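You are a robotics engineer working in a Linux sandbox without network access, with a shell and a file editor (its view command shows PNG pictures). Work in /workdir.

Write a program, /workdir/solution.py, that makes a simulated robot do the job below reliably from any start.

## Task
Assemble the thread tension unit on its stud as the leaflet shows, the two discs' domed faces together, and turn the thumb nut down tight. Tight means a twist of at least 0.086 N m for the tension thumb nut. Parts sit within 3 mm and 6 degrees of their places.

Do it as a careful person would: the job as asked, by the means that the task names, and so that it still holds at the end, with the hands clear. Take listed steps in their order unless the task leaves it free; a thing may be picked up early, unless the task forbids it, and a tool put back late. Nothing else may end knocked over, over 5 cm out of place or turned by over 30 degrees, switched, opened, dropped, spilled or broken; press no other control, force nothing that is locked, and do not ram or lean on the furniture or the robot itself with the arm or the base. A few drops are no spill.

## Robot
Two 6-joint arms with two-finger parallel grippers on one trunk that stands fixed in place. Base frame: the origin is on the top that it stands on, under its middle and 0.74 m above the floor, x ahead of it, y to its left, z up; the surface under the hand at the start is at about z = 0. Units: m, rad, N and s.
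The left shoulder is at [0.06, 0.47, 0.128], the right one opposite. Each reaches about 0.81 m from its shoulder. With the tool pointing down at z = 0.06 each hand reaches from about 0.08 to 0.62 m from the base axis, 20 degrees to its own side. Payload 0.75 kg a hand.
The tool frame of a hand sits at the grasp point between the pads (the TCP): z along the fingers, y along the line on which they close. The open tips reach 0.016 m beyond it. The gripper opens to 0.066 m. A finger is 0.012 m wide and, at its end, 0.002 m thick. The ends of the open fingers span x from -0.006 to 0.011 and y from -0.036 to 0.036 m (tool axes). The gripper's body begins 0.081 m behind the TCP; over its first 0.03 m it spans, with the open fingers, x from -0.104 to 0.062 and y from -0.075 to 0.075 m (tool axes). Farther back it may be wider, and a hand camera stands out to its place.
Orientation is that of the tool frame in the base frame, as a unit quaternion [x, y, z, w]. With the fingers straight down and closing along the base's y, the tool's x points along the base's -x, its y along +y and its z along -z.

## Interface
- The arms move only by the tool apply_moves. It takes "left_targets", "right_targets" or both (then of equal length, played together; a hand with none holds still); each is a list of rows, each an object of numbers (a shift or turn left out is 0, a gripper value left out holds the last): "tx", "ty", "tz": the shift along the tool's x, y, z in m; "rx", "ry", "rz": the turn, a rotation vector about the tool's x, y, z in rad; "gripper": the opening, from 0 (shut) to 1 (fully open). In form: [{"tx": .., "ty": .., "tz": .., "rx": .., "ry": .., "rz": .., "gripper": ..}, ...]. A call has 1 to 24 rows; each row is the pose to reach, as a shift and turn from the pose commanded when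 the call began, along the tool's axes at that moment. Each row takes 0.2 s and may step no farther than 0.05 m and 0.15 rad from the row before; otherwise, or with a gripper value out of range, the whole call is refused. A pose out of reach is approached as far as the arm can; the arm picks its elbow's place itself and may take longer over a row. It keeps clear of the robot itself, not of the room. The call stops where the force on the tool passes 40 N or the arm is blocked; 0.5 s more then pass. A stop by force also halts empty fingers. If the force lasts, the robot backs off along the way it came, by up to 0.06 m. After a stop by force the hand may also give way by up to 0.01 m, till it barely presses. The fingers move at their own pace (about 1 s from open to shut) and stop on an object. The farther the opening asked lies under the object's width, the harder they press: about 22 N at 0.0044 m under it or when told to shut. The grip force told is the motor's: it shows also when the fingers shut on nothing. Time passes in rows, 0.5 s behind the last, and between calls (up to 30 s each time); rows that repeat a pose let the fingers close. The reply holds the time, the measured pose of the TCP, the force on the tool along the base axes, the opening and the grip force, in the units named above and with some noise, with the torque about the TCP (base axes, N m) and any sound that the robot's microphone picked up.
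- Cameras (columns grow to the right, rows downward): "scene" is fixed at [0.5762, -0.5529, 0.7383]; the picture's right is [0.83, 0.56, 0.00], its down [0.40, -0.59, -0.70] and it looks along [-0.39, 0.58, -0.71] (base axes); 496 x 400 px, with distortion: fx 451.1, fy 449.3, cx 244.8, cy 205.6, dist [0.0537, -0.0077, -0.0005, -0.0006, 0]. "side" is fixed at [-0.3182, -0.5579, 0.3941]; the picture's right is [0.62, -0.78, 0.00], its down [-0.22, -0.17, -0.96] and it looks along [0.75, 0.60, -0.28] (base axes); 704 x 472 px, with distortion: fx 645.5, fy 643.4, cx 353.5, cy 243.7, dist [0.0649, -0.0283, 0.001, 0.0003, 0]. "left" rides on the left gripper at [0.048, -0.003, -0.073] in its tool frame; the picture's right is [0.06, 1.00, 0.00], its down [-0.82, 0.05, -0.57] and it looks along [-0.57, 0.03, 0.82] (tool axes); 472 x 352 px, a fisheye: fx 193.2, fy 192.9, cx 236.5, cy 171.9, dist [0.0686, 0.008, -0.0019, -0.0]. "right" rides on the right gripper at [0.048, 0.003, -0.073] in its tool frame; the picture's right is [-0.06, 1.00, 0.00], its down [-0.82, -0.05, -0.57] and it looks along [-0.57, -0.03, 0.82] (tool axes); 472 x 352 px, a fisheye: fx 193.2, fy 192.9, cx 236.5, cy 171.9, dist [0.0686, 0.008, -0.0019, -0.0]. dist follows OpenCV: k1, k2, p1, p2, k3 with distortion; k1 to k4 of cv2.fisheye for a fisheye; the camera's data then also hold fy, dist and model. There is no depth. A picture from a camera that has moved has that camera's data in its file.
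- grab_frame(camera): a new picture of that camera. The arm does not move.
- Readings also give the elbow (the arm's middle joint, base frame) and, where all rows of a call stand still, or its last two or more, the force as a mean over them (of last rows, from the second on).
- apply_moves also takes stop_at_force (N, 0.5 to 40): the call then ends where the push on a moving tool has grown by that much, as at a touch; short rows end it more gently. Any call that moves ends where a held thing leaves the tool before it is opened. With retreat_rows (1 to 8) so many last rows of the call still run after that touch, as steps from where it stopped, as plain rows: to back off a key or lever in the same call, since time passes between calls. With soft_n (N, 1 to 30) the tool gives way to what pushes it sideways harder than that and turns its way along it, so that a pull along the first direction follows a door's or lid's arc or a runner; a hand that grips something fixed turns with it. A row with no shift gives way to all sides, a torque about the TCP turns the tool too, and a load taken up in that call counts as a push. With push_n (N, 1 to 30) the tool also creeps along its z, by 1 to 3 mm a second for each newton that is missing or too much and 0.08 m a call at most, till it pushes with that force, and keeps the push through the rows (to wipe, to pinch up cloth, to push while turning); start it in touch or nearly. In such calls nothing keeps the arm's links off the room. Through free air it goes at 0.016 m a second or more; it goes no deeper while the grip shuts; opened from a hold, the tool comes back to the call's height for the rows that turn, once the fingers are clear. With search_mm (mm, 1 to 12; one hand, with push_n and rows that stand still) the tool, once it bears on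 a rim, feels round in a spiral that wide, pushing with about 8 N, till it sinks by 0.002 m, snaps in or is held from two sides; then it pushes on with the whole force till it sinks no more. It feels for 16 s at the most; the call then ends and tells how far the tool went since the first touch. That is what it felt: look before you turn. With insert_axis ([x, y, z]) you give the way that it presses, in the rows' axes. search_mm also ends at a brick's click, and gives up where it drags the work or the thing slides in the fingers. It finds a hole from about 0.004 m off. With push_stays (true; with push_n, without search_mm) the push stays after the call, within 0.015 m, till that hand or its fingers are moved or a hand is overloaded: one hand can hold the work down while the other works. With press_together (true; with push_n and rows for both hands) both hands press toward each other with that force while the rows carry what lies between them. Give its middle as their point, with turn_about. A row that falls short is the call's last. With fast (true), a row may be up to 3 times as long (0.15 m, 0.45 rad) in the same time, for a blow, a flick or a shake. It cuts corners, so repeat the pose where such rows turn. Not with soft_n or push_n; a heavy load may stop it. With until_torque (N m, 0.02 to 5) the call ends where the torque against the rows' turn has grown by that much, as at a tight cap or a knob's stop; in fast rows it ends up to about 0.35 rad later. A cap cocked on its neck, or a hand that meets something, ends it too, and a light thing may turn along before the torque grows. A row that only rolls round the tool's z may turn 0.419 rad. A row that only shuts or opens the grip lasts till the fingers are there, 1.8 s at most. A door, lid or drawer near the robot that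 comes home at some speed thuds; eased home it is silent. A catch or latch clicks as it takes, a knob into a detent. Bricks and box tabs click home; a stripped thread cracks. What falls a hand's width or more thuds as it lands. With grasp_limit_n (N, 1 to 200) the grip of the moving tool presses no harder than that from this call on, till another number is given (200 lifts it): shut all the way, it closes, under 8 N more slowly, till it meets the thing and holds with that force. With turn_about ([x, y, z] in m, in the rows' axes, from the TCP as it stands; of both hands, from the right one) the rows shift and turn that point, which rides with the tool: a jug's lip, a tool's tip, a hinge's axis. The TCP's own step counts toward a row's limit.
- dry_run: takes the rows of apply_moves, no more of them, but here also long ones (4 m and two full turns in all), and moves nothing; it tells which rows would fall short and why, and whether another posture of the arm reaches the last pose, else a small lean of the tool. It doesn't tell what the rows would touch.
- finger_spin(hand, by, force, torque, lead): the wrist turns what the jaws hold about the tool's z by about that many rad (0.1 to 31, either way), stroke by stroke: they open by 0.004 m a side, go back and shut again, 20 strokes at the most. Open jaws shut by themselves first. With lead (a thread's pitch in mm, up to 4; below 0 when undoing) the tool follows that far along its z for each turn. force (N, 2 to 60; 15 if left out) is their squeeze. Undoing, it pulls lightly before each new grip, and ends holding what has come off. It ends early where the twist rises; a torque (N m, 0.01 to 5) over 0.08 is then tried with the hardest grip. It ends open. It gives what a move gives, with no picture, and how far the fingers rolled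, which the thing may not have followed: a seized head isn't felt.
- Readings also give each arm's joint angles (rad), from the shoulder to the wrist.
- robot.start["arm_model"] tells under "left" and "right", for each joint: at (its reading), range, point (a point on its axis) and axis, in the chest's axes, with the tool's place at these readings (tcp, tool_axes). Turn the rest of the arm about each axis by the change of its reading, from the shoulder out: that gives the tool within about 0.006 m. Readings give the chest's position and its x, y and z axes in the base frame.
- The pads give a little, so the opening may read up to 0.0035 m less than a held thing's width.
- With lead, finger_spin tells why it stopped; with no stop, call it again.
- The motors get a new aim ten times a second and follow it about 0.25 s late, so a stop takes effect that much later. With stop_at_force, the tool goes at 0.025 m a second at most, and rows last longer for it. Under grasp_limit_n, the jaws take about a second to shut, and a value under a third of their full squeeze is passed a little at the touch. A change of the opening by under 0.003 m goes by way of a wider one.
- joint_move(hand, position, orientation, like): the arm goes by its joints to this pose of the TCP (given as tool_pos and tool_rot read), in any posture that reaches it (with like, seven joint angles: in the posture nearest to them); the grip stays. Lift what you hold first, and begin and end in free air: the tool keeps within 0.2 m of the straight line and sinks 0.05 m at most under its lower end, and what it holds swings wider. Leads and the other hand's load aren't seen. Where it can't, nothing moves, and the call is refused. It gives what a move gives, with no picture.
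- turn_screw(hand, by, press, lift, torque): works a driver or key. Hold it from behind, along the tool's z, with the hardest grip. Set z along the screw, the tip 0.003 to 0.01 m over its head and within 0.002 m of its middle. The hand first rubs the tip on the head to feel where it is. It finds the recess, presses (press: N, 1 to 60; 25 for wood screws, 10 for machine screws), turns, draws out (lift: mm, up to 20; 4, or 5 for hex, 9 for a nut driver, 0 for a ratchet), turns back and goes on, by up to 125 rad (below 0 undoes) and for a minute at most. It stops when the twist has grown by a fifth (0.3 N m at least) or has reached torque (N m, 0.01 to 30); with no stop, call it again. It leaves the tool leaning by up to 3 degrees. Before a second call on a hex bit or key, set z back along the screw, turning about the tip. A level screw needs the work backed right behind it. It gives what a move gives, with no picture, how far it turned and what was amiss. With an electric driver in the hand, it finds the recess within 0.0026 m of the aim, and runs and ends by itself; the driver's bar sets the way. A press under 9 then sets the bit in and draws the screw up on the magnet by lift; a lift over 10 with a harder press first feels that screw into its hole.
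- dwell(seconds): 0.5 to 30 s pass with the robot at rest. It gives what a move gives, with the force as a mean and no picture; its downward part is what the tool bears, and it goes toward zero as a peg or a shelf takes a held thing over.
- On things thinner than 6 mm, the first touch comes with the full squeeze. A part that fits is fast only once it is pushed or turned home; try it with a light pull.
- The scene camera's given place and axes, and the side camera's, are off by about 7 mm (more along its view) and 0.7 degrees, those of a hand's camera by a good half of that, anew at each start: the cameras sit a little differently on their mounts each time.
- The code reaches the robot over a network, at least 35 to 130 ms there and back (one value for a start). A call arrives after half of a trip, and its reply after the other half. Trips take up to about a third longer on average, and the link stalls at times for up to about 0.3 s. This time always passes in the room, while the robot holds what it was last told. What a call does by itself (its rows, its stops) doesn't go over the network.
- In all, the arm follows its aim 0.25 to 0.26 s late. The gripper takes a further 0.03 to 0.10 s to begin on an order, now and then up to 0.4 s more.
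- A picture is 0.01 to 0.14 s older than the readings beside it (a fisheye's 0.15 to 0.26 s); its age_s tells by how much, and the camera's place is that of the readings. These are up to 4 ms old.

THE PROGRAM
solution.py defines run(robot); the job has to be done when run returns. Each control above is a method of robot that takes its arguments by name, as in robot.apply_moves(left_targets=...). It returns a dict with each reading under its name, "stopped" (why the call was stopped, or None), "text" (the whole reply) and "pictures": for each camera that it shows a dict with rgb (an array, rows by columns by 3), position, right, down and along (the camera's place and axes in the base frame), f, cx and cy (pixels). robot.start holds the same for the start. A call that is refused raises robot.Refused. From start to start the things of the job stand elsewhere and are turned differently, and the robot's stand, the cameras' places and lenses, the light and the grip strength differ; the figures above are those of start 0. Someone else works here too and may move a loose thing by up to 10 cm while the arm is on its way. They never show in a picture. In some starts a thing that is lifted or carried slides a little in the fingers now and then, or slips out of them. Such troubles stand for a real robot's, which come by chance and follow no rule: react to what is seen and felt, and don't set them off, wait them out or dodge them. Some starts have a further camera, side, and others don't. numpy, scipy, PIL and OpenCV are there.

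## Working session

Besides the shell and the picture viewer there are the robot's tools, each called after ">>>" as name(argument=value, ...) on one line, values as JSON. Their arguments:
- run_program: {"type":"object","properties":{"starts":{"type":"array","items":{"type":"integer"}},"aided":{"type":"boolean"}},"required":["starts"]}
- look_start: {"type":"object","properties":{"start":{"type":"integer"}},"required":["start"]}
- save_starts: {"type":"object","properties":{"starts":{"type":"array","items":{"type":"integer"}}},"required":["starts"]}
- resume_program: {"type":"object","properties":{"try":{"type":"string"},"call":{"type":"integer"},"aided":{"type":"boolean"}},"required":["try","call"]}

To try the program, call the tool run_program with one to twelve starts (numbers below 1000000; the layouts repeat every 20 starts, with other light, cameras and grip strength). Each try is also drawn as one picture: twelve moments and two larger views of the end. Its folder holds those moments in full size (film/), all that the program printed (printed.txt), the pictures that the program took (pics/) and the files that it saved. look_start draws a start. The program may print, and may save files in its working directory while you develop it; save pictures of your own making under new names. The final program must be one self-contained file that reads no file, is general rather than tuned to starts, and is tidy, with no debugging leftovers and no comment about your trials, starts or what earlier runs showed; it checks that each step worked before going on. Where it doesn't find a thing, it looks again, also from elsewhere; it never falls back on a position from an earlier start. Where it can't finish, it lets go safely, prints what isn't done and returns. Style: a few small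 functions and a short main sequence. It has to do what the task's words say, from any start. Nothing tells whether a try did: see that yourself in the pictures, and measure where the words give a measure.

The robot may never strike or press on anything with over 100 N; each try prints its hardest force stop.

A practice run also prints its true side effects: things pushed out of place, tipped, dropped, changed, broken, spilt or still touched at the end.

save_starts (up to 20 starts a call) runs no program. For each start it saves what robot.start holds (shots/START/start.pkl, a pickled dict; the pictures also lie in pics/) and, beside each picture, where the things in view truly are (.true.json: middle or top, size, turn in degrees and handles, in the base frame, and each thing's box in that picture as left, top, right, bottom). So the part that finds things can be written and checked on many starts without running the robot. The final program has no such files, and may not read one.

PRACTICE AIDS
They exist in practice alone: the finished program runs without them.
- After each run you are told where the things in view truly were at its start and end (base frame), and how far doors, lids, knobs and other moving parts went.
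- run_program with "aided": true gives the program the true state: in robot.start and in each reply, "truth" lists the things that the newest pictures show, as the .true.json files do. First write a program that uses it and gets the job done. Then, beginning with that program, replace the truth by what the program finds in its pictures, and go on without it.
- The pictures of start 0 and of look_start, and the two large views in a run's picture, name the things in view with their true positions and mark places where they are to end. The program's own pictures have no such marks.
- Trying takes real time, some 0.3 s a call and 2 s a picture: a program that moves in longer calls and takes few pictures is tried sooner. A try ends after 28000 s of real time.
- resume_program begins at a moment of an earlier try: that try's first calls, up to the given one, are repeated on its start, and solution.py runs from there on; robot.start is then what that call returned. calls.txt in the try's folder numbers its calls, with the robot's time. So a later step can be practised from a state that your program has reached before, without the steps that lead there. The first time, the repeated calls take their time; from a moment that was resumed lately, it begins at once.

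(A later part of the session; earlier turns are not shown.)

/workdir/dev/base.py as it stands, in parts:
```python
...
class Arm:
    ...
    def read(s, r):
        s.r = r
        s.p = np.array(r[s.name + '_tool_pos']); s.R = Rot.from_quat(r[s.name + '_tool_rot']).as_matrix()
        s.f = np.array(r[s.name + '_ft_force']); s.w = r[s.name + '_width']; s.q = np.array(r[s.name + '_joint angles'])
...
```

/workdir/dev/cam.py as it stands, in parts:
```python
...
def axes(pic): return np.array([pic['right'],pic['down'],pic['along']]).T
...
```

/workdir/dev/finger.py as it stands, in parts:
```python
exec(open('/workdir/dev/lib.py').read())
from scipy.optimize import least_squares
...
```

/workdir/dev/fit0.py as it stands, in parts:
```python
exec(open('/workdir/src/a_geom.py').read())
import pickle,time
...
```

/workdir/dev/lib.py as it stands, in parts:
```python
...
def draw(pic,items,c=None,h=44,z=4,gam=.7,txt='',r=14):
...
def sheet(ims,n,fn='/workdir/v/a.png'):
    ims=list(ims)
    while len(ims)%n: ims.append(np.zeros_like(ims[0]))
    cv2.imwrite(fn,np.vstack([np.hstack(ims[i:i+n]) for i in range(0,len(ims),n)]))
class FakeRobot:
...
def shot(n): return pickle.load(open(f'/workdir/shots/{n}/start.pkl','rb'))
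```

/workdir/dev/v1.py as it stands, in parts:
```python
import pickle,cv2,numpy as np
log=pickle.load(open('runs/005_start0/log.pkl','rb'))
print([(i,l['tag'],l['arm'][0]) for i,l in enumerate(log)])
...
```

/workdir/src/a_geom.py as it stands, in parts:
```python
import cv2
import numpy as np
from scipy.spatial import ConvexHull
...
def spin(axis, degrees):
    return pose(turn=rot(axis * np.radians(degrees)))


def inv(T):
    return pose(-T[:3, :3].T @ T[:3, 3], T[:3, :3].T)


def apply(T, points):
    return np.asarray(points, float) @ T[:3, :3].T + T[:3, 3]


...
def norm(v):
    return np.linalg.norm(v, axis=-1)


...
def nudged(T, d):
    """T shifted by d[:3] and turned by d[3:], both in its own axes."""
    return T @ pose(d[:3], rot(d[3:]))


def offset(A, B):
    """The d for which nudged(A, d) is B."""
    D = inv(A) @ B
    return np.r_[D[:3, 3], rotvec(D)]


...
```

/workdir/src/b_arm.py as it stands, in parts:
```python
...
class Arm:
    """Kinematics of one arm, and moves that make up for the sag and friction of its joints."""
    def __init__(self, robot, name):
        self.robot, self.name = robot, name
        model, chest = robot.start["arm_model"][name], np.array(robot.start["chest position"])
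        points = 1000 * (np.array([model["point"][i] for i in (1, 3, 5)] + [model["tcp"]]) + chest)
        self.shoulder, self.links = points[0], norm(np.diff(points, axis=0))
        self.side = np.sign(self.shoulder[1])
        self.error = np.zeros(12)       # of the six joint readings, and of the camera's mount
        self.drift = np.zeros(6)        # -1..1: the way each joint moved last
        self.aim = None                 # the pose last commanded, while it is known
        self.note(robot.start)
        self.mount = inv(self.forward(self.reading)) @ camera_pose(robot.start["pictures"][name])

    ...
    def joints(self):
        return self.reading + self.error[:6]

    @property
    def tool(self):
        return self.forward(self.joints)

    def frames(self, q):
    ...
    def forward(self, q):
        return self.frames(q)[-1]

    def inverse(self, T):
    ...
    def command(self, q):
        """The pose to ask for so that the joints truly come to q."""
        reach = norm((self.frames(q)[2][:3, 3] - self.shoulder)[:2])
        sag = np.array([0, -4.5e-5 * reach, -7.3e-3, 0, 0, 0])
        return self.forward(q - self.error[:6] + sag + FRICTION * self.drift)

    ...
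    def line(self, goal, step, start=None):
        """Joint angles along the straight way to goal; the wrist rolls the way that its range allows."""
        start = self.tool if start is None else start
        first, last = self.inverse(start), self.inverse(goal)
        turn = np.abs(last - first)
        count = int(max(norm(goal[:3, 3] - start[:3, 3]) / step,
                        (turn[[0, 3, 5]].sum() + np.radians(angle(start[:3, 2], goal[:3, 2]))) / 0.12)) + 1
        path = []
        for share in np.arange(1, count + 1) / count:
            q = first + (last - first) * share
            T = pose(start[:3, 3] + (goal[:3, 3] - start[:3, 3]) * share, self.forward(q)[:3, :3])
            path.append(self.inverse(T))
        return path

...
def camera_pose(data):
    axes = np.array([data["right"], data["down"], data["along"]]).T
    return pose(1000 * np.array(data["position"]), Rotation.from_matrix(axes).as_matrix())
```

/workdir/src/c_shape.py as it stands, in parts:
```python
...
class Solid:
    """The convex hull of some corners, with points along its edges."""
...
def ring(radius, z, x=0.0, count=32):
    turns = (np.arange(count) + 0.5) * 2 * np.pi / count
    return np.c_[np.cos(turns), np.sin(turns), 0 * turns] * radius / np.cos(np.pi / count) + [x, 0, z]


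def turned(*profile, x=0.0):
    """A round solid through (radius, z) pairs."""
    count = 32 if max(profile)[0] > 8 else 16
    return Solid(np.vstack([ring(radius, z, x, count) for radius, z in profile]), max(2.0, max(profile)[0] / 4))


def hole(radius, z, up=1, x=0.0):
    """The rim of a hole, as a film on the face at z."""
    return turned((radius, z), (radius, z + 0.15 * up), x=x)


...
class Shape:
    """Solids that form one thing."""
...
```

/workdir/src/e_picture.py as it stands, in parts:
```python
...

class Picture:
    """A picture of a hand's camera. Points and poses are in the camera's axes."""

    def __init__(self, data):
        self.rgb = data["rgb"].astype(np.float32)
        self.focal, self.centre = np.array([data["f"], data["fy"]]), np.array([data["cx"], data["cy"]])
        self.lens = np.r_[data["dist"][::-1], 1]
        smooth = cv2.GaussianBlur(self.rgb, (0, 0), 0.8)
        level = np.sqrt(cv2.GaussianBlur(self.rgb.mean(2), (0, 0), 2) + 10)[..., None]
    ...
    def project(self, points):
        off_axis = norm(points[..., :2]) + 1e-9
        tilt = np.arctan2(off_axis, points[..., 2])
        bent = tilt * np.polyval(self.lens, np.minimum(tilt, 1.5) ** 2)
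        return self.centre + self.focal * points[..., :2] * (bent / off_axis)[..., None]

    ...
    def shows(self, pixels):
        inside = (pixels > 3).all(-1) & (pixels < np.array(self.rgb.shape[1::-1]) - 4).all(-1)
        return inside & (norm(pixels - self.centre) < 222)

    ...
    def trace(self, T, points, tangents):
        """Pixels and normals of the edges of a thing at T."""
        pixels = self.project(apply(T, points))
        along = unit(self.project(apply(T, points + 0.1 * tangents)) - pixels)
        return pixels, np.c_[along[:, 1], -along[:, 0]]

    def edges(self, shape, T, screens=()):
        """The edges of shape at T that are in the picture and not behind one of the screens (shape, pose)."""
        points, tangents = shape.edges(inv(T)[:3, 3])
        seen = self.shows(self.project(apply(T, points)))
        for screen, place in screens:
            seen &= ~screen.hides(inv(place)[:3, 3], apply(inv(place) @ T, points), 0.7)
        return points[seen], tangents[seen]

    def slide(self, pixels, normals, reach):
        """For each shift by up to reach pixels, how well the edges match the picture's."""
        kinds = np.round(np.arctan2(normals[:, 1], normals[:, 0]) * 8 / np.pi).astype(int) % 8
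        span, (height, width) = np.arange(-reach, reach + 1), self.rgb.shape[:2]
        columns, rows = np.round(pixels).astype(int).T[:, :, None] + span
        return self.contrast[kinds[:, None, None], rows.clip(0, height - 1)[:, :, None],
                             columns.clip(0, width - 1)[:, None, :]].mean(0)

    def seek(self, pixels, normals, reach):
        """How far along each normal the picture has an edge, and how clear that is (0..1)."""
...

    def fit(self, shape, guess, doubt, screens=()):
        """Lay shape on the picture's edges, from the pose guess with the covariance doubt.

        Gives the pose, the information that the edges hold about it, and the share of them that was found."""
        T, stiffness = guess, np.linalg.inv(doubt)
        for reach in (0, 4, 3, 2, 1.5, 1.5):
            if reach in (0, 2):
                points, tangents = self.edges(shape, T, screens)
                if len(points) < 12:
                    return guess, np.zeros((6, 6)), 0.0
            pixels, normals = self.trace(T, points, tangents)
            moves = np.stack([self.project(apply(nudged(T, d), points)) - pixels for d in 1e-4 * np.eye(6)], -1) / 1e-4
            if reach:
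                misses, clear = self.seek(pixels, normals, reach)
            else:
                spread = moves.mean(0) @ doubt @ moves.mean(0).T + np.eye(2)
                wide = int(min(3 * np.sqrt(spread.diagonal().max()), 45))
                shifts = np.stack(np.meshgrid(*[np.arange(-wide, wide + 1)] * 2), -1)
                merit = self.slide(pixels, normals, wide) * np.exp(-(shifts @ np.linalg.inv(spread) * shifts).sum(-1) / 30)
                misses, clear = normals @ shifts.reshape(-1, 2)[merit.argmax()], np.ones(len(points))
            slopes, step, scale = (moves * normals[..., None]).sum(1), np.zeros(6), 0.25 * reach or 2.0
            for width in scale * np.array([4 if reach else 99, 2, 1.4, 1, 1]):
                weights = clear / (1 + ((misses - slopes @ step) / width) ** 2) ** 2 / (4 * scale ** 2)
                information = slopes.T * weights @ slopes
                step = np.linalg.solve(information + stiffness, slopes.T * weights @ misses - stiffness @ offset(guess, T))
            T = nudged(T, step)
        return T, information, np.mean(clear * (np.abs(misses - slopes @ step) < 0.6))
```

View /workdir/v/a.png

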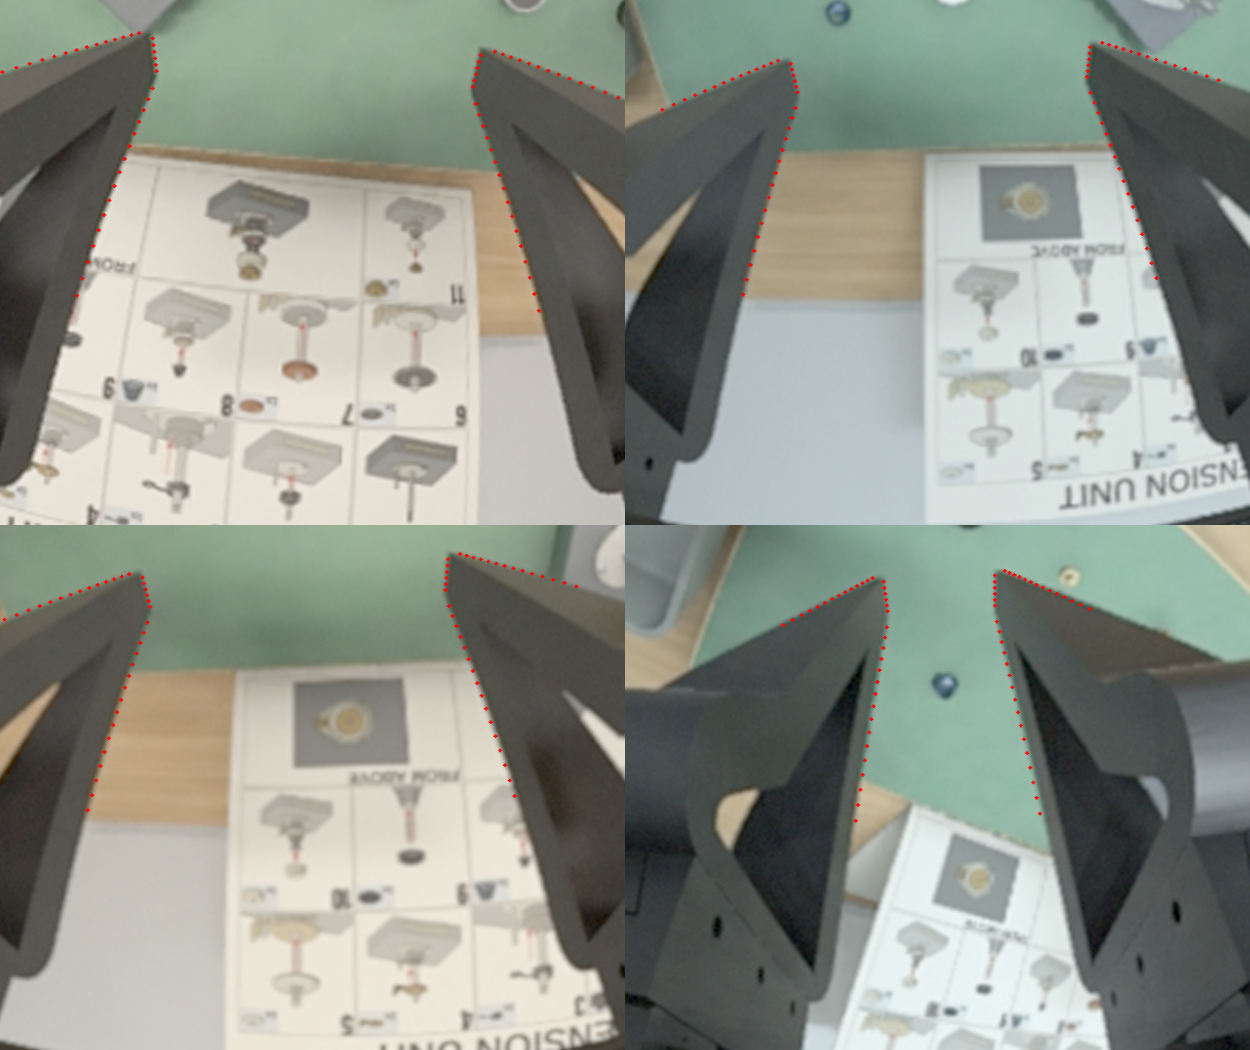

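```bash
cd /workdir; cat > src/d_kinds.py <<'E'


class Kind:
    """One kind of thing: z is its axis, x points to its eye, tab or pin."""

    def __init__(self, name, *solids, seat=0.0):
        self.name, self.shape, self.seat = name, Shape(*solids), seat
        self.height = self.shape.corners[:, 2].max()
        self.radius = self.shape.corners[:, 1].max()
        self.length = self.shape.corners[:, 0].max()
        self.keyed = self.length > 1.2 * self.radius
        self.middle = np.array([(self.length + self.shape.corners[:, 0].min()) / 2, 0, self.height / 2])


PIN, PIN_TOP, STUD_TOP = 22.0, 58.0, 104.0
BLOCK = Kind("block", box((-50, 50), (-40, 40), (0, 25.6), 5),
             Solid([p for z in (25, 29.4) for p in (*ring(21.3, z), *ring(9, z, PIN))], 5),
             turned((3, 29), (3, 103), (2.2, STUD_TOP)), turned((1.9, 29), (1.9, PIN_TOP), x=PIN))
BARREL = Kind("spring barrel", turned((13, 0), (13, 9.3)), turned((5, 9), (5, 17.4)), hole(3.4, 17.4),
              hole(3.4, 0, -1), seat=29.4)
CHECK_SPRING = Kind("check spring", turned((7, 0), (7, 7.4)), hole(5.5, 7.4), turned((4.1, 6.5), (4.1, 7.5), x=22.4),
                    hole(2.9, 7.5, x=22.4), box((6.5, 18.6), (-0.6, 0.6), (6.5, 7.5)), seat=38.7)
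GUARD = Kind("thread guard", turned((14.8, 0), (14.8, 1.5)), box((10, 29), (-5.9, 5.9), (0, 1.5)),
             box((28.2, 29.7), (-5.9, 5.9), (0, 12.2)), hole(3.75, 1.5), hole(2.8, 1.5, x=21.8), seat=46.8)
DISC = turned((15, 0), (15, 0.9), (11, 2.2), (5, 3.2))
LOWER_DISC = Kind("lower disc", DISC, hole(3.8, 3.2), seat=48.3)
UPPER_DISC = Kind("upper disc", turned((15, 3.2), (15, 2.3), (11, 1.0), (5, 0)), hole(3.8, 3.2), seat=51.5)
RELEASE_WASHER = Kind("release washer", turned((10.7, 0), (10.7, 3)), hole(3.5, 3), seat=54.7)
BEEHIVE = Kind("beehive spring", turned((9.6, 0), (9.6, 1.5), (5.8, 12)), hole(4.4, 12), hole(8.2, 0, -1), seat=57.7)
STOP_WASHER = Kind("stop washer", turned((8.9, 0), (8.9, 3)), hole(3.5, 3), seat=70)
DIAL = Kind("numbered dial", turned((17.4, 0), (15, 11.2)), hole(3.2, 11.2), hole(3.2, 0, -1), seat=73)
NUT = Kind("thumb nut", turned((12.5, 0), (12.5, 11.2)), hole(3.1, 11.2), hole(3.1, 0, -1), seat=84)
PARTS = [BARREL, CHECK_SPRING, GUARD, LOWER_DISC, UPPER_DISC, RELEASE_WASHER, BEEHIVE, STOP_WASHER, DIAL, NUT]


def mirrored(corners, width):
    return [Solid([(x, side * (width / 2 + y), z) for x, y, z in corners], 3) for side in (1, -1)]


@functools.lru_cache(None)
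def fingers(width):
    """The two wedges of the fingers, in the tool's axes."""
    sections = ((-1.5, 8.3, 0, 1.3, 16), (-17.1, 19.8, 3.9, 13.4, -30))
    return Shape(*mirrored([(x, y, s[4]) for s in sections for x in s[:2] for y in s[2:4]], width))


@functools.lru_cache(None)
def palm(width):
    """What lies behind the fingers."""
    sections = ((-17, 20, 3, 14, -28), (-26, 27, 4, 50, -55), (-70, 27, 4, 50, -82))
    return Shape(*mirrored([(x, y, s[4]) for s in sections for x in s[:2] for y in s[2:4]], width),
                 box((-104, 30), (-75, 75), (-111, -66), 25))
E
cat > src/f_map.py <<'E'


# ---------------------------------------------------------------- what is known

ARM_DOUBT = np.r_[np.radians([1.5] * 6), 2.5, 2.5, 4.5, np.radians([0.3] * 3)]
PLAY = np.radians([0.05, 0.05, 0.06, 0.15, 0.15, 0.15])     # of the joints: errors that change with the posture


def sigmas(across, up, tilt, turn):
    return np.r_[across, across, up, np.radians([tilt, tilt, turn])]


class Thing:
    """A thing of some kind, whose pose counts from its holder: an arm, the block or the base."""

    def __init__(self, kind):
        self.kind, self.rest, self.holder, self.error = kind, None, None, np.zeros(6)

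    @property
    def pose(self):
        T = nudged(self.rest, self.error)
        return self.holder.pose @ T if self.holder else T

    @property
    def place(self):
        return self.pose[:3, 3]


class Map:
    """A Kalman filter over the errors of both arms and the poses of all things."""

    def __init__(self, arms, things):
        self.arms, self.things, self.slots, size = arms, things, {}, 0
        for member in arms + things:
            self.slots[member] = np.arange(size, size + len(member.error))
            size += len(member.error)
        self.cov = np.zeros((size, size))
        self.posture = {arm: arm.reading for arm in arms}
        for arm in arms:
            self.cov[self.slots[arm], self.slots[arm]] = np.r_[ARM_DOUBT, PLAY] ** 2

    def put(self, thing, T, doubt, holder=None):
        """Forget what was known of the thing; it is at T in the base frame now."""
        slots = self.slots[thing]
        thing.rest, thing.holder, thing.error = inv(holder.pose) @ T if holder else T, holder, np.zeros(6)
        self.cov[slots], self.cov[:, slots] = 0, 0
        self.cov[slots, slots] = doubt ** 2

    def loosen(self, thing, doubt):
        self.cov[self.slots[thing], self.slots[thing]] += doubt ** 2

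    def follow(self, arm):
        """The farther the arm has moved, the less is known of the play in its joints."""
        kept, slots = np.exp(-0.02 - norm(arm.reading - self.posture[arm]) / 0.3), self.slots[arm][12:]
        self.posture[arm] = arm.reading
        arm.error[12:] *= kept
        self.cov[slots] *= kept
        self.cov[:, slots] *= kept
        self.cov[slots, slots] += (1 - kept ** 2) * PLAY ** 2

    def slopes(self, function, *members):
        """How the pose that function gives changes with the errors of the members."""
        T, slopes = function(), np.zeros((6, len(self.cov)))
        for member in set(members) - {None}:
            for i, slot in enumerate(self.slots[member]):
                member.error[i] += 1e-5
                slopes[:, slot] = offset(T, function()) / 1e-5
                member.error[i] -= 1e-5
        return slopes

    def correct(self, slopes, pull, weight):
        gain = self.cov @ slopes.T
        for member, slots in self.slots.items():
            member.error += gain[slots] @ pull
        self.cov -= gain @ weight @ gain.T
        self.cov = (self.cov + self.cov.T) / 2

    def impose(self, thing, T, doubt):
        """Take as a measurement that the thing is at T."""
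        slopes = self.slopes(lambda: thing.pose, thing, thing.holder)
        weight = np.linalg.inv(slopes @ self.cov @ slopes.T + np.diag(doubt ** 2))
        self.correct(slopes, weight @ offset(thing.pose, T), weight)

    def screens(self, arm, but=None):
        """What may hide a thing from the arm's camera."""
        view, width = inv(arm.camera), round(arm.width)
        return [(fingers(width), view @ arm.pose), (palm(width), view @ arm.pose)] + [
            (thing.kind.shape, view @ thing.pose) for thing in self.things
            if thing is not but and thing.rest is not None and (thing.holder or thing.kind is BLOCK)]

    def match(self, picture, shape, view, members, screens, least):
        """Fit shape, expected at view(), to the picture, and learn from it if that share of its edges is found."""
        guess, slopes = view(), self.slopes(view, *members)
        depth = np.r_[inv(guess)[:3, 3], 0, 0, 0]
        flaw = 0.15 / np.abs(shape.corners[:, :2]).max()        # of the shape, as a share of its size
        doubt = slopes @ self.cov @ slopes.T + np.diag([0.01] * 3 + [flaw ** 2] * 3) + np.outer(depth, depth) * flaw ** 2
        T, information, share = picture.fit(shape, guess, doubt, screens)
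        pull = np.linalg.solve(doubt, offset(guess, T))
        if share < least or pull @ offset(guess, T) > 30:
            return 0.0
        self.correct(slopes, pull, np.linalg.solve(np.eye(6) + information @ doubt, information))
        return share

    def see(self, arm, picture, thing, least=0.35):
        return self.match(picture, thing.kind.shape, lambda: inv(arm.camera) @ thing.pose,
                          (arm, thing, thing.holder), self.screens(arm, thing), least)

    def see_fingers(self, arm, picture):
        return self.match(picture, fingers(round(arm.width, 1)), lambda: inv(arm.camera) @ arm.pose,
                          (arm,), self.screens(arm)[1:], 0.3)
E
python3 - <<'E'
s=open('/workdir/src/a_geom.py').read()
s=s.replace("import cv2\n","import functools\n\nimport cv2\n",1); open('/workdir/src/a_geom.py','w').write(s)
s=open('/workdir/src/b_arm.py').read()
s=s.replace("np.zeros(12)       # of the six joint readings, and of the camera's mount","np.zeros(18)       # of the joints' zeros, of the camera's mount, and the joints' play")
s=s.replace("""        return self.reading + self.error[:6]

    @property
    def tool(self):
        return self.forward(self.joints)
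""","""        return self.reading + self.error[:6] + self.error[12:]

    @property
    def pose(self):
        return self.forward(self.joints)

    @property
    def camera(self):
        return self.pose @ nudged(self.mount, self.error[6:12])
""")
s=s.replace("q - self.error[:6] + sag","q - self.joints + self.reading + sag").replace("self.tool","self.pose")
open('/workdir/src/b_arm.py','w').write(s)
E
cat >> dev/lib.py <<'E'
NAMES={'tension stud block':BLOCK,'spring barrel':BARREL,'check spring':CHECK_SPRING,'thread guard':GUARD,'release washer':RELEASE_WASHER,'stop washer':STOP_WASHER,'beehive spring':BEEHIVE,'numbered dial':DIAL,'tension thumb nut':NUT}
def truekind(t):
    if t['name']=='tension disc': return UPPER_DISC if t['tilt']>90 else LOWER_DISC
    return NAMES.get(t['name'])
def truepose(t):
    n=t['name']; T=pose(np.array(t['centre'])*1000)@spin(Z,t['yaw'])
    if t['tilt']>170 and n!='tension disc': T=T@spin(X,180)
    off={'check spring':-9.5,'thread guard':-7.5}.get(n,0)
    return T@pose((off,0,-t['size'][2]*500))
def errs(A): return np.r_[np.degrees(A.error[:6]),A.error[6:9],np.degrees(A.error[9:12])]
E
cat > dev/r1.py <<'E'
exec(open('/workdir/dev/lib.py').read())
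log=pickle.load(open('runs/005_start0/log.pkl','rb')); st=shot(0)
arms={a:Arm(FakeRobot(st),a) for a in ('left','right')}; things={k:Thing(k) for k in [BLOCK]+PARTS}
M=Map(list(arms.values()),list(things.values())); TR={}
for l in log:
    for t in l['truth']:
        k=truekind(t)
        if k: TR[k]=truepose(t)
for k,T in TR.items(): M.put(things[k],T,sigmas(.4,.3,.1,.5))
for a,A in arms.items(): print(M.see_fingers(A,Picture(st['pictures'][a])),errs(A))
ims=[]; order=[20,41,42,43,44]; order+=[i for i in range(45) if i not in order]
for i in order:
    l=log[i]; A=arms[l['arm']]; A.reading=A.inverse(camera_pose(l['pic'])@inv(A.mount)); t0=time.time(); pic=Picture(l['pic']); M.follow(A); o=''
    for k,th in things.items():
        C=inv(A.camera)@th.pose
        if norm(C[:3,3])>300 or not pic.shows(pic.project(C[:3,3])): continue
        s=M.see(A,pic,th); o+=f' {k.name[:9]} {s:.2f}'
        if (l['tag'].endswith('down') or l['tag'].endswith('side')) and norm(C[:3,3])<150 and norm(pic.project(C[:3,3])-[236,150])<60: ims.append(draw(pic,[(k.shape,inv(A.camera)@th.pose,M.screens(A,th))],txt=f'{k.name} {s:.2f}'))
    print(i,f'{time.time()-t0:.2f}s',o)
for A in arms.values(): print(errs(A))
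for k,th in things.items(): print(k.name,offset(TR[k],th.pose)*[1,1,1,57,57,57])
sheet(ims[:20],5)
E
python3 dev/r1.py
```

```text
0.64725846 [ 0.    0.    0.   -0.    0.    0.   -0.85  1.32  4.29 -0.12  0.01  0.36]
0.45132908 [-0.    0.   -0.   -0.   -0.    0.    1.79 -0.12  3.15  0.15  0.11  0.12]
20 0.23s  block 0.80 release w 0.77 numbered  0.86
41 0.20s  block 0.80 thread gu 0.00 lower dis 0.59
42 0.25s  block 0.75 thread gu 0.78 lower dis 0.59 release w 0.00
43 0.29s  block 0.82 thread gu 0.49 lower dis 0.49 release w 0.00 numbered  0.00 thumb nut 0.39
44 0.21s  block 0.55 thread gu 0.53 lower dis 0.52
0 0.22s  spring ba 0.81 check spr 0.83 lower dis 0.00 upper dis 0.75
1 0.27s  spring ba 0.84 check spr 0.71 thread gu 0.86 lower dis 0.00 upper dis 0.00
2 0.21s  spring ba 0.75 lower dis 0.73 upper dis 0.61
3 0.26s  spring ba 0.78 check spr 0.67 thread gu 0.95 lower dis 0.00 upper dis 0.00
4 0.36s  spring ba 0.85 check spr 0.71 thread gu 0.70 lower dis 0.65 upper dis 0.60
5 0.35s  spring ba 0.85 check spr 0.81 thread gu 0.78 lower dis 0.69 upper dis 0.00
6 0.32s  spring ba 0.82 check spr 0.59 thread gu 0.65 lower dis 0.62 upper dis 0.00
7 0.36s  block 0.00 spring ba 0.83 check spr 0.68 thread gu 0.88 lower dis 0.36 upper dis 0.80
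8 0.37s  block 0.79 check spr 0.75 thread gu 0.83 lower dis 0.60 upper dis 0.91
9 0.30s  block 0.87 thread gu 0.80 lower dis 0.00 upper dis 0.91
10 0.25s  block 0.77 thread gu 0.87 lower dis 0.65
11 0.32s  block 0.00 check spr 0.69 thread gu 0.82 lower dis 0.00 upper dis 0.89 release w 0.00
12 0.35s  block 0.79 spring ba 0.87 thread gu 0.85 lower dis 0.90 upper dis 1.00
13 0.32s  block 0.92 thread gu 0.81 lower dis 0.67 upper dis 1.00
14 0.31s  block 0.50 thread gu 0.94 lower dis 0.56 upper dis 0.85
15 0.33s  block 0.00 spring ba 0.91 thread gu 0.89 lower dis 0.95 upper dis 1.00
16 0.35s  spring ba 0.92 check spr 0.75 thread gu 0.79 lower dis 0.80 upper dis 0.85
17 0.25s  block 0.00 spring ba 0.88 check spr 0.65 thread gu 0.79 lower dis 0.82 upper dis 0.95
18 0.17s  spring ba 0.70 thread gu 0.86 lower dis 0.00 upper dis 0.82
19 0.24s  block 0.00 spring ba 0.82 check spr 0.64 thread gu 0.82 lower dis 0.61 upper dis 1.00
21 0.17s  release w 0.84 beehive s 0.61 numbered  0.72 thumb nut 0.71
22 0.21s  block 0.83 release w 0.79 beehive s 0.61 numbered  0.00 thumb nut 0.58
23 0.19s  block 0.64 release w 0.00 numbered  0.00 thumb nut 0.00
24 0.23s  block 0.96 release w 0.00 beehive s 0.41 stop wash 0.38 numbered  0.00 thumb nut 0.00
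25 0.18s  release w 0.81 beehive s 0.62 numbered  0.82 thumb nut 0.42
26 0.19s  block 0.00 release w 0.89 beehive s 0.69 numbered  0.00 thumb nut 0.00
27 0.20s  block 0.35 beehive s 0.38 numbered  0.00 thumb nut 0.00
28 0.18s  block 0.00 release w 0.80 beehive s 0.51 numbered  0.00 thumb nut 0.43
29 0.16s  release w 0.00 beehive s 0.71 stop wash 0.88 thumb nut 0.52
30 0.22s  release w 0.00 beehive s 0.52 stop wash 0.66 numbered  0.82 thumb nut 0.50
31 0.19s  release w 0.00 beehive s 0.63 stop wash 0.00 numbered  0.58 thumb nut 0.52
32 0.17s  release w 0.00 beehive s 0.00 stop wash 0.73 numbered  0.00 thumb nut 0.67
33 0.21s  block 0.85 release w 0.70 beehive s 0.49 numbered  0.39 thumb nut 0.58
34 0.23s  block 0.82 release w 0.82 beehive s 0.49 numbered  0.45 thumb nut 0.57
35 0.21s  block 0.00 release w 0.00 beehive s 0.41 numbered  0.00
36 0.20s  block 0.00 release w 0.78 beehive s 0.46 numbered  0.66 thumb nut 0.38
37 0.20s  release w 0.80 beehive s 0.64 stop wash 0.56 numbered  0.80 thumb nut 0.60
38 0.21s  block 0.86 release w 0.62 beehive s 0.67 numbered  0.90 thumb nut 0.61
39 0.22s  block 0.74 release w 0.00 beehive s 0.44 numbered  0.00 thumb nut 0.00
40 0.20s  block 0.00 release w 0.00 beehive s 0.00 stop wash 0.83 numbered  0.88 thumb nut 0.80
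[ 1.08 -0.1   0.04 -2.59  0.31 -1.7  -0.64  1.71  3.78  0.05 -0.08  0.33]
[-0.02 -1.62  0.76 -0.12 -0.17 -1.2   1.29  0.55  1.4   0.34  0.29 -0.07]
block [-0.25 -0.53 -0.09 -0.14 -0.06 -0.01]
spring barrel [ 0.02 -0.39  0.2   0.02  0.02  0.01]
check spring [-0.03  0.31 -0.14 -0.01  0.   -0.36]
thread guard [ 0.22 -0.16 -0.29 -0.03  0.04  0.29]
lower disc [-0.19 -0.1   0.15  0.    0.   -0.  ]
upper disc [-0.19 -0.11  0.39  0.01  0.01 -0.01]
release washer [ 0.24 -0.03  0.06  0.   -0.01  0.01]
beehive spring [ 0.08  0.27  0.09 -0.   -0.01 -0.  ]
stop washer [-0.32 -0.01  0.21  0.    0.    0.  ]
numbered dial [ 0.33 -0.   -0.41 -0.    0.    0.  ]
thumb nut [-0.2  -0.11 -0.23 -0.   -0.    0.02]
```

View /workdir/v/a.png

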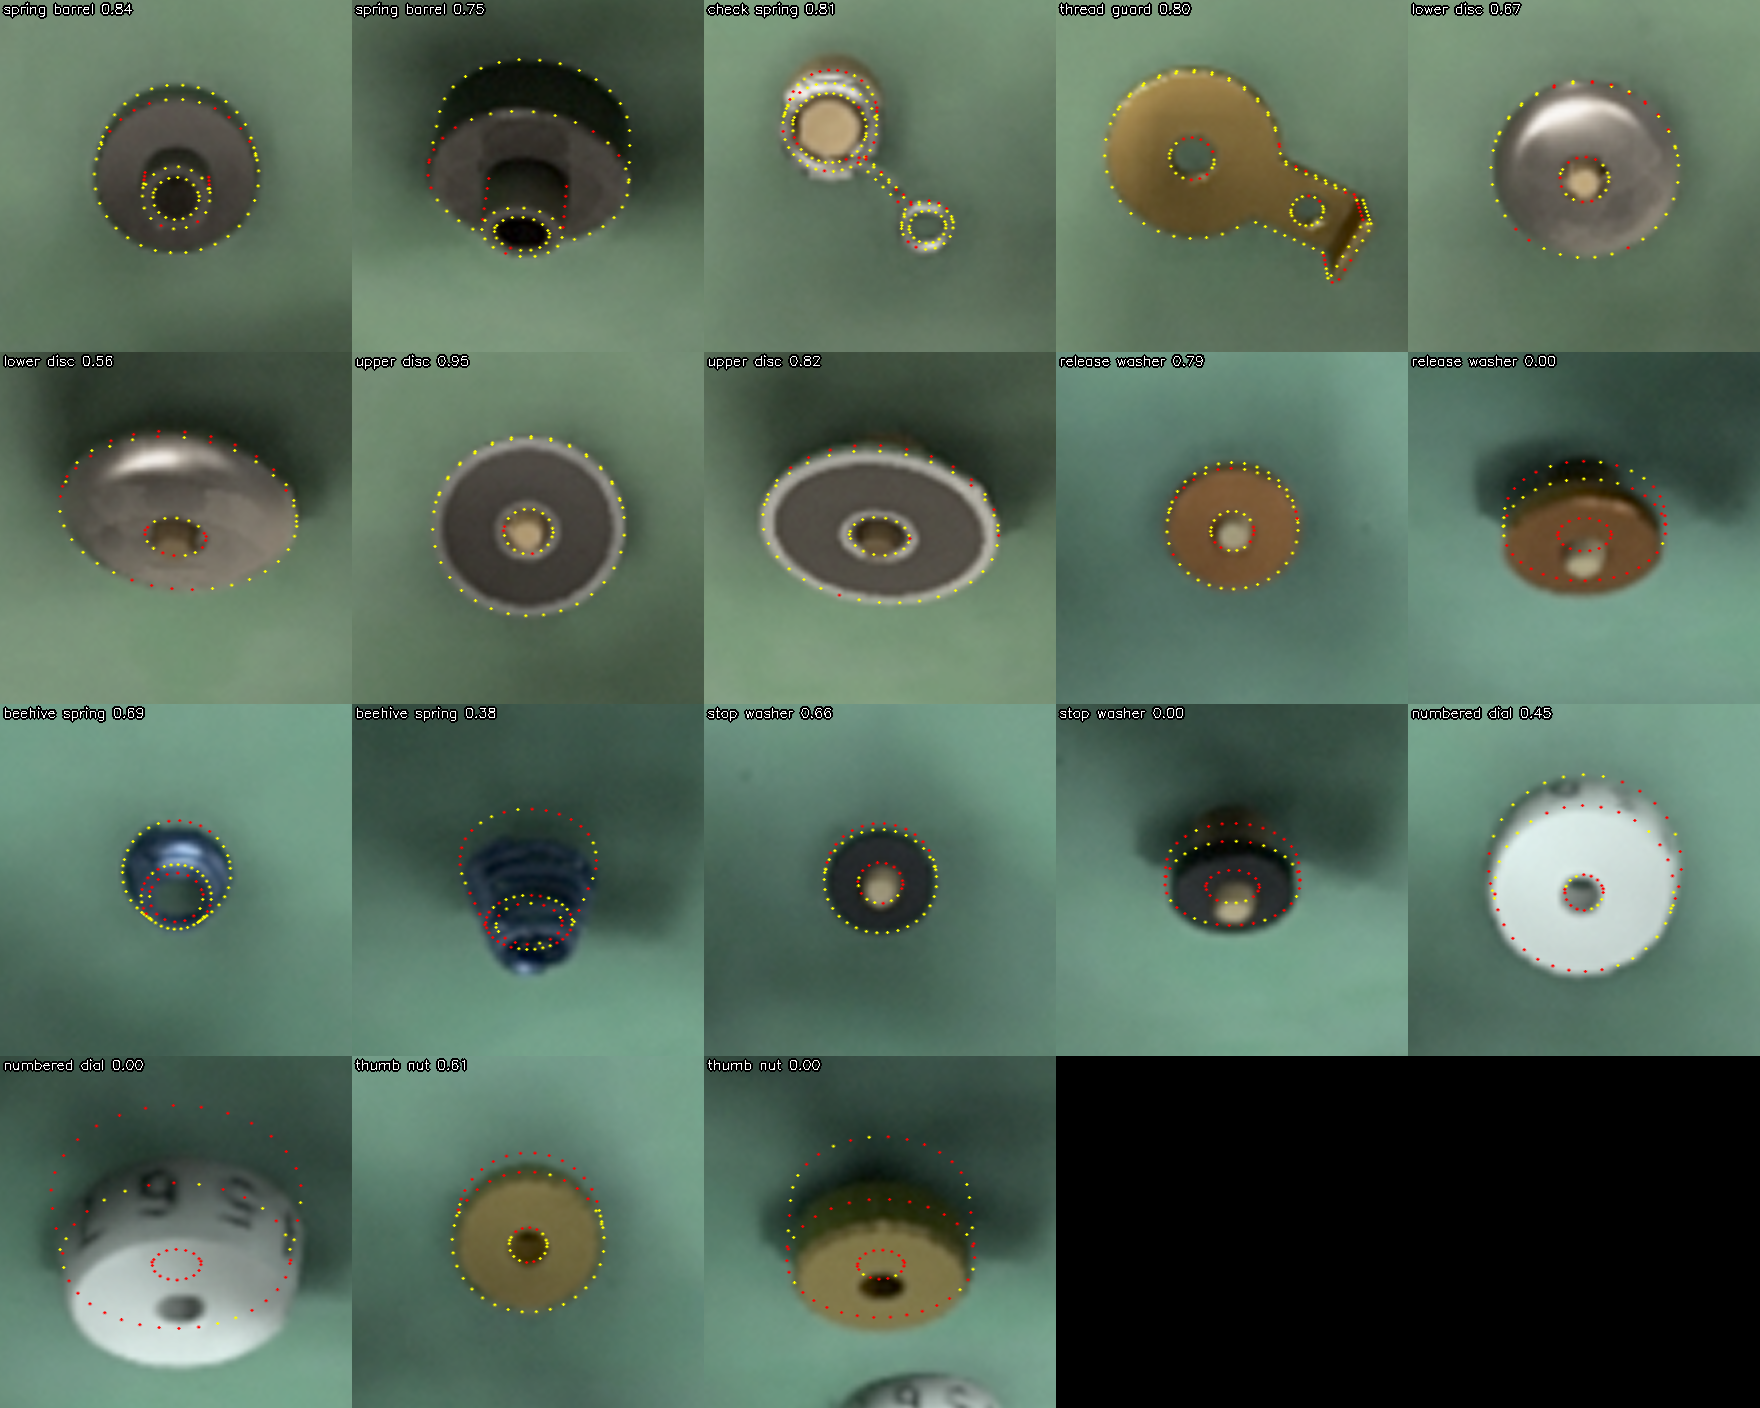

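```bash
cd /workdir; python3 - <<'E'
s=open('src/e_picture.py').read()
a=s.index("    def fit(self")
s=s[:a]+'''    def hunt(self, T, doubt, points, tangents, moves):
        """Pixels where the edges match best, among the poses that doubt allows around T."""
        shift = moves.mean(0)
        spread = shift @ doubt @ shift.T + np.eye(2)
        warp = ((moves - shift) @ doubt * (moves - shift)).sum((1, 2)).mean()
        reach, centre = int(min(3 * np.sqrt(spread.diagonal().max()), 45)), self.project(apply(T, points)).mean(0)
        shifts = np.stack(np.meshgrid(*[np.arange(-reach, reach + 1)] * 2), -1)
        likely, found = np.exp(-(shifts @ np.linalg.inv(spread) * shifts).sum(-1) / 40), []
        for draw in DRAWS[:int(min(1 + 12 * warp, len(DRAWS)))]:
            pixels, normals = self.trace(nudged(T, np.linalg.cholesky(doubt) @ draw), points, tangents)
            pixels += centre - pixels.mean(0)
            some = slice(None, None, 1 + len(points) // 90)
            merit = self.slide(pixels[some], normals[some], reach) * likely
            found.append((merit.max(), pixels + shifts.reshape(-1, 2)[merit.argmax()]))
        return max(found, key=lambda pair: pair[0])[1]

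    def fit(self, shape, guess, doubt, screens=()):
        """Lay shape on the picture's edges, from the pose guess with the covariance doubt.

        Gives the pose, the information that the edges hold about it, and the share of them that was found."""
        T, stiffness, hunted = guess, np.linalg.inv(doubt), None
        for reach in (0, 0, 3, 2, 1.5, 1.5):
            if hunted is None or reach == 2:
                points, tangents = self.edges(shape, T, screens)
                if len(points) < 12:
                    return guess, np.zeros((6, 6)), 0.0
            pixels, normals = self.trace(T, points, tangents)
            moves = np.stack([self.project(apply(nudged(T, d), points)) - pixels for d in 1e-4 * np.eye(6)], -1) / 1e-4
            if hunted is None:
                hunted = self.hunt(T, doubt, points, tangents, moves)
            misses, clear = self.seek(pixels, normals, reach) if reach else (((hunted - pixels) * normals).sum(1), 1)
            slopes, step, scale = (moves * normals[..., None]).sum(1), np.zeros(6), 0.25 * reach or 1.0
            for width in scale * np.array([4 if reach else 99, 2, 1.4, 1, 1]):
                weights = clear / (1 + ((misses - slopes @ step) / width) ** 2) ** 2 / (4 * scale ** 2)
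                information = slopes.T * weights @ slopes
                pull = slopes.T * weights @ misses - stiffness @ offset(guess, T)
                step = np.linalg.solve(information + stiffness, pull)
            T = nudged(T, step)
        return T, information, np.mean(clear * (np.abs(misses - slopes @ step) < 0.6))
'''
s=s.replace("class Picture:","DRAWS = np.r_[np.zeros((1, 6)), 1.2 * np.random.default_rng(1).standard_normal((120, 6))]\n\n\nclass Picture:")
open('src/e_picture.py','w').write(s)
E
cat > dev/r0.py <<'E'
exec(open('/workdir/dev/lib.py').read())
o=[]
for n in range(20):
    st=shot(n); arms=[Arm(FakeRobot(st),a) for a in ('left','right')]; M=Map(arms,[])
    for A in arms:
        t0=time.time(); s=M.see_fingers(A,Picture(st['pictures'][A.name])); o.append(f'{s:.2f} {A.error[8]:5.1f}')
print(o,time.time()-t0)
E
python3 dev/r0.py; python3 dev/r1.py | tail -38
```

```text
['0.65   4.3', '0.60  -6.5', '0.66  -4.8', '0.69  -2.3', '0.66   3.4', '0.71   7.3', '0.65  -4.5', '0.58  -3.5', '0.65  -2.2', '0.66  -3.0', '0.61  -7.1', '0.65  -2.3', '0.77   2.0', '0.60   3.1', '0.58   2.0', '0.67  -0.7', '0.69   0.2', '0.60   1.5', '0.62   1.9', '0.58   1.6', '0.72   0.4', '0.63  -5.0', '0.67   1.6', '0.66   3.5', '0.66   2.1', '0.75  -3.3', '0.45   4.7', '0.67  -3.0', '0.64  -4.4', '0.63   4.1', '0.57   6.3', '0.74   0.4', '0.70  -5.2', '0.65  -1.8', '0.58  12.7', '0.63  -5.1', '0.67  -2.3', '0.57   6.6', '0.65  -3.6', '0.64   7.0'] 0.16628193855285645
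15 0.18s  block 0.00 spring ba 0.91 thread gu 0.90 lower dis 0.95 upper dis 1.00
16 0.18s  spring ba 0.93 check spr 0.74 thread gu 0.80 lower dis 0.77 upper dis 0.86
17 0.21s  block 0.00 spring ba 0.88 check spr 0.65 thread gu 0.79 lower dis 0.68 upper dis 0.95
18 0.15s  spring ba 0.70 thread gu 0.87 lower dis 0.00 upper dis 0.83
19 0.19s  block 0.00 spring ba 0.81 check spr 0.67 thread gu 0.81 lower dis 0.63 upper dis 1.00
21 0.14s  release w 0.81 beehive s 0.36 numbered  0.45 thumb nut 0.54
22 0.18s  block 0.88 release w 0.42 beehive s 0.38 numbered  0.00 thumb nut 0.00
23 0.19s  block 0.78 release w 0.70 beehive s 0.35 numbered  0.00 thumb nut 0.00
24 0.17s  block 0.00 release w 1.00 beehive s 0.00 stop wash 0.00 numbered  0.00 thumb nut 0.00
25 0.14s  release w 0.83 beehive s 0.40 numbered  0.78 thumb nut 0.54
26 0.15s  block 0.00 release w 0.91 beehive s 0.56 numbered  0.00 thumb nut 0.40
27 0.16s  block 0.61 beehive s 0.48 numbered  0.81 thumb nut 0.53
28 0.16s  block 0.00 release w 0.87 beehive s 0.43 numbered  0.00 thumb nut 0.00
29 0.13s  release w 0.00 beehive s 0.74 stop wash 0.91 thumb nut 0.64
30 0.15s  release w 0.00 beehive s 0.59 stop wash 0.71 numbered  0.00 thumb nut 0.55
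31 0.16s  release w 0.00 beehive s 0.77 stop wash 0.72 numbered  0.77 thumb nut 0.58
32 0.11s  release w 0.00 beehive s 0.00 stop wash 0.71 numbered  0.00 thumb nut 0.00
33 0.16s  block 0.86 release w 0.96 beehive s 0.51 numbered  0.00 thumb nut 0.48
34 0.19s  block 0.67 release w 0.82 beehive s 0.46 numbered  0.00 thumb nut 0.00
35 0.16s  block 0.48 release w 0.57 beehive s 0.46 numbered  0.63
36 0.16s  block 0.00 release w 0.79 beehive s 0.49 numbered  0.00 thumb nut 0.38
37 0.17s  release w 0.78 beehive s 0.63 stop wash 0.68 numbered  0.79 thumb nut 0.67
38 0.18s  block 0.44 release w 0.79 beehive s 0.37 numbered  0.71 thumb nut 0.43
39 0.19s  block 0.71 release w 0.73 beehive s 0.44 numbered  0.88 thumb nut 0.62
40 0.16s  block 0.00 release w 0.00 beehive s 0.00 stop wash 0.78 numbered  0.00 thumb nut 0.63
[ 1.09 -0.1   0.04 -2.61  0.32 -1.72 -0.68  1.69  3.78  0.04 -0.06  0.33]
[ 0.28 -0.57  0.49 -0.12 -0.55 -1.26 -0.58  1.87 -6.43  0.02  0.    0.12]
block [ 0.04 -0.46  0.07 -0.16 -0.07 -0.05]
spring barrel [-0.03 -0.53  0.1   0.02  0.02  0.  ]
check spring [-0.08  0.33 -0.17 -0.01 -0.   -0.32]
thread guard [ 0.19 -0.23 -0.4  -0.04  0.05  0.36]
lower disc [-0.16  0.03  0.03 -0.01  0.   -0.  ]
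upper disc [-0.23 -0.2   0.32  0.02  0.01 -0.01]
release washer [ 0.4  -0.11  0.28  0.01  0.    0.01]
beehive spring [-0.02  0.48 -0.05  0.01 -0.01 -0.01]
stop washer [ 0.36  0.01  0.35  0.    0.   -0.01]
numbered dial [ 0.15  0.03 -0.   -0.   -0.   -0.01]
thumb nut [-0.23 -0.04 -0.05 -0.01  0.    0.01]
```

```bash
cd /workdir; cat > dev/r2.py <<'E'
exec(open('/workdir/dev/r1.py').read().split("ims=[]; order")[0])
ba=pickle.load(open('dev/ba0.pkl','rb'))[0]; ims=[]
for i in [20,41,42,43,44,21,22,23,24]:
    l=log[i]; A=arms[l['arm']]; A.reading=A.inverse(camera_pose(l['pic'])@inv(A.mount)); pic=Picture(l['pic']); M.follow(A); o=''
    print(i,'before',offset(ba[i]['true'],A.camera)*[1,1,1,57,57,57])
    for k,th in things.items():
        C=inv(A.camera)@th.pose
        if norm(C[:3,3])>300 or not pic.shows(pic.project(C[:3,3])): continue
        s=M.see(A,pic,th); print('    ',k.name,round(s,2),offset(ba[i]['true'],A.camera)*[1,1,1,57,57,57])
    if i>20: ims.append(draw(pic,[(k.shape,inv(A.camera)@th.pose,M.screens(A,th)) for k,th in things.items()],c=np.array([236,176.]),h=176,z=1.4))
sheet(ims,4)
E
python3 dev/r2.py
```

```text
0.64724845 [ 0.    0.    0.   -0.    0.    0.   -0.85  1.32  4.29 -0.12  0.01  0.36]
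0.5997754 [-0.   -0.   -0.    0.    0.   -0.   -0.73  2.05 -6.48  0.09  0.03  0.12]
20 before [-1.97 -0.55  3.61 -0.31 -1.15  4.45]
     block 0.82 [-0.11  2.01  0.2   0.51 -0.18 -0.13]
     release washer 0.78 [-0.68  1.74  0.72  0.55  0.2  -0.19]
     numbered dial 0.86 [-0.64  1.62  0.41  0.43  0.19 -0.17]
41 before [-0.23 -0.56  1.37  0.59 -1.14  1.18]
     block 0.8 [ 0.11  1.27 -3.47 -0.22 -0.05 -0.17]
     thread guard 0.0 [ 0.11  1.27 -3.47 -0.22 -0.05 -0.17]
     lower disc 0.61 [ 0.51  1.55 -2.36  0.04 -0.28 -0.05]
42 before [ 0.93  5.25 -2.36  0.82 -0.09 -0.18]
     block 0.8 [ 0.45  5.01 -3.49  1.07 -0.16 -0.31]
     thread guard 0.8 [ 0.42  4.97 -3.54  1.07 -0.13 -0.34]
     lower disc 0.62 [ 0.41  4.97 -3.53  1.06 -0.11 -0.38]
     release washer 0.0 [ 0.41  4.97 -3.53  1.06 -0.11 -0.38]
43 before [-0.53  4.3  -2.74  0.56 -0.35 -0.5 ]
     block 0.8 [-0.08  4.18 -3.18  0.68 -0.01 -0.24]
     thread guard 0.7 [ 0.11  3.59 -2.32  0.6  -0.18 -0.26]
     lower disc 0.63 [ 0.19  3.57 -2.17  0.62 -0.22 -0.25]
     release washer 0.0 [ 0.19  3.57 -2.17  0.62 -0.22 -0.25]
     numbered dial 0.0 [ 0.19  3.57 -2.17  0.62 -0.22 -0.25]
     thumb nut 0.36 [ 0.14  3.68 -2.13  0.63 -0.19 -0.29]
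44 before [ 0.59  4.53 -0.3   0.56 -0.18 -0.58]
     block 0.75 [ 0.55  2.81 -0.88  0.8  -0.24 -0.36]
     thread guard 0.64 [ 0.51  2.76 -1.71  0.6  -0.26 -0.23]
     lower disc 0.69 [ 0.52  2.71 -1.81  0.56 -0.25 -0.24]
21 before [-0.98 -0.31 -2.89  0.12 -0.1  -0.18]
     release washer 0.79 [-0.54  0.57 -2.73 -0.02  0.04 -0.07]
     beehive spring 0.37 [-0.63  0.68 -2.62 -0.08  0.14 -0.29]
     numbered dial 0.43 [-0.63  0.59 -2.51 -0.06  0.16 -0.29]
     thumb nut 0.47 [-0.58  0.65 -2.44 -0.09  0.15 -0.29]
22 before [-0.26  1.11 -2.67 -0.03 -0.22 -0.22]
     block 0.88 [-0.15 -0.17 -2.84  0.28 -0.19 -0.27]
     release washer 0.57 [ 0.13  1.07 -2.14  0.41 -0.2  -0.26]
     beehive spring 0.42 [ 0.12  1.06 -2.04  0.4  -0.19 -0.24]
     numbered dial 0.0 [ 0.12  1.06 -2.04  0.4  -0.19 -0.24]
     thumb nut 0.0 [ 0.12  1.06 -2.04  0.4  -0.19 -0.24]
23 before [-0.69  2.57 -0.29  0.29 -0.26 -0.29]
     block 0.78 [-0.39  1.9  -0.87  0.45 -0.01 -0.41]
     release washer 0.66 [-0.25  1.69 -0.97  0.42 -0.03 -0.37]
     beehive spring 0.58 [-0.23  1.69 -0.69  0.43 -0.02 -0.35]
     numbered dial 0.64 [-0.14  1.63 -0.42  0.44 -0.02 -0.29]
     thumb nut 0.0 [-0.14  1.63 -0.42  0.44 -0.02 -0.29]
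24 before [ 0.05  0.8  -2.92  0.05 -0.41 -0.22]
     block 0.0 [ 0.05  0.8  -2.92  0.05 -0.41 -0.22]
     release washer 1.0 [ 0.37  0.5  -2.99  0.17 -0.31 -0.19]
     beehive spring 0.0 [ 0.37  0.5  -2.99  0.17 -0.31 -0.19]
     stop washer 0.0 [ 0.37  0.5  -2.99  0.17 -0.31 -0.19]
     numbered dial 0.0 [ 0.37  0.5  -2.99  0.17 -0.31 -0.19]
     thumb nut 0.0 [ 0.37  0.5  -2.99  0.17 -0.31 -0.19]
```

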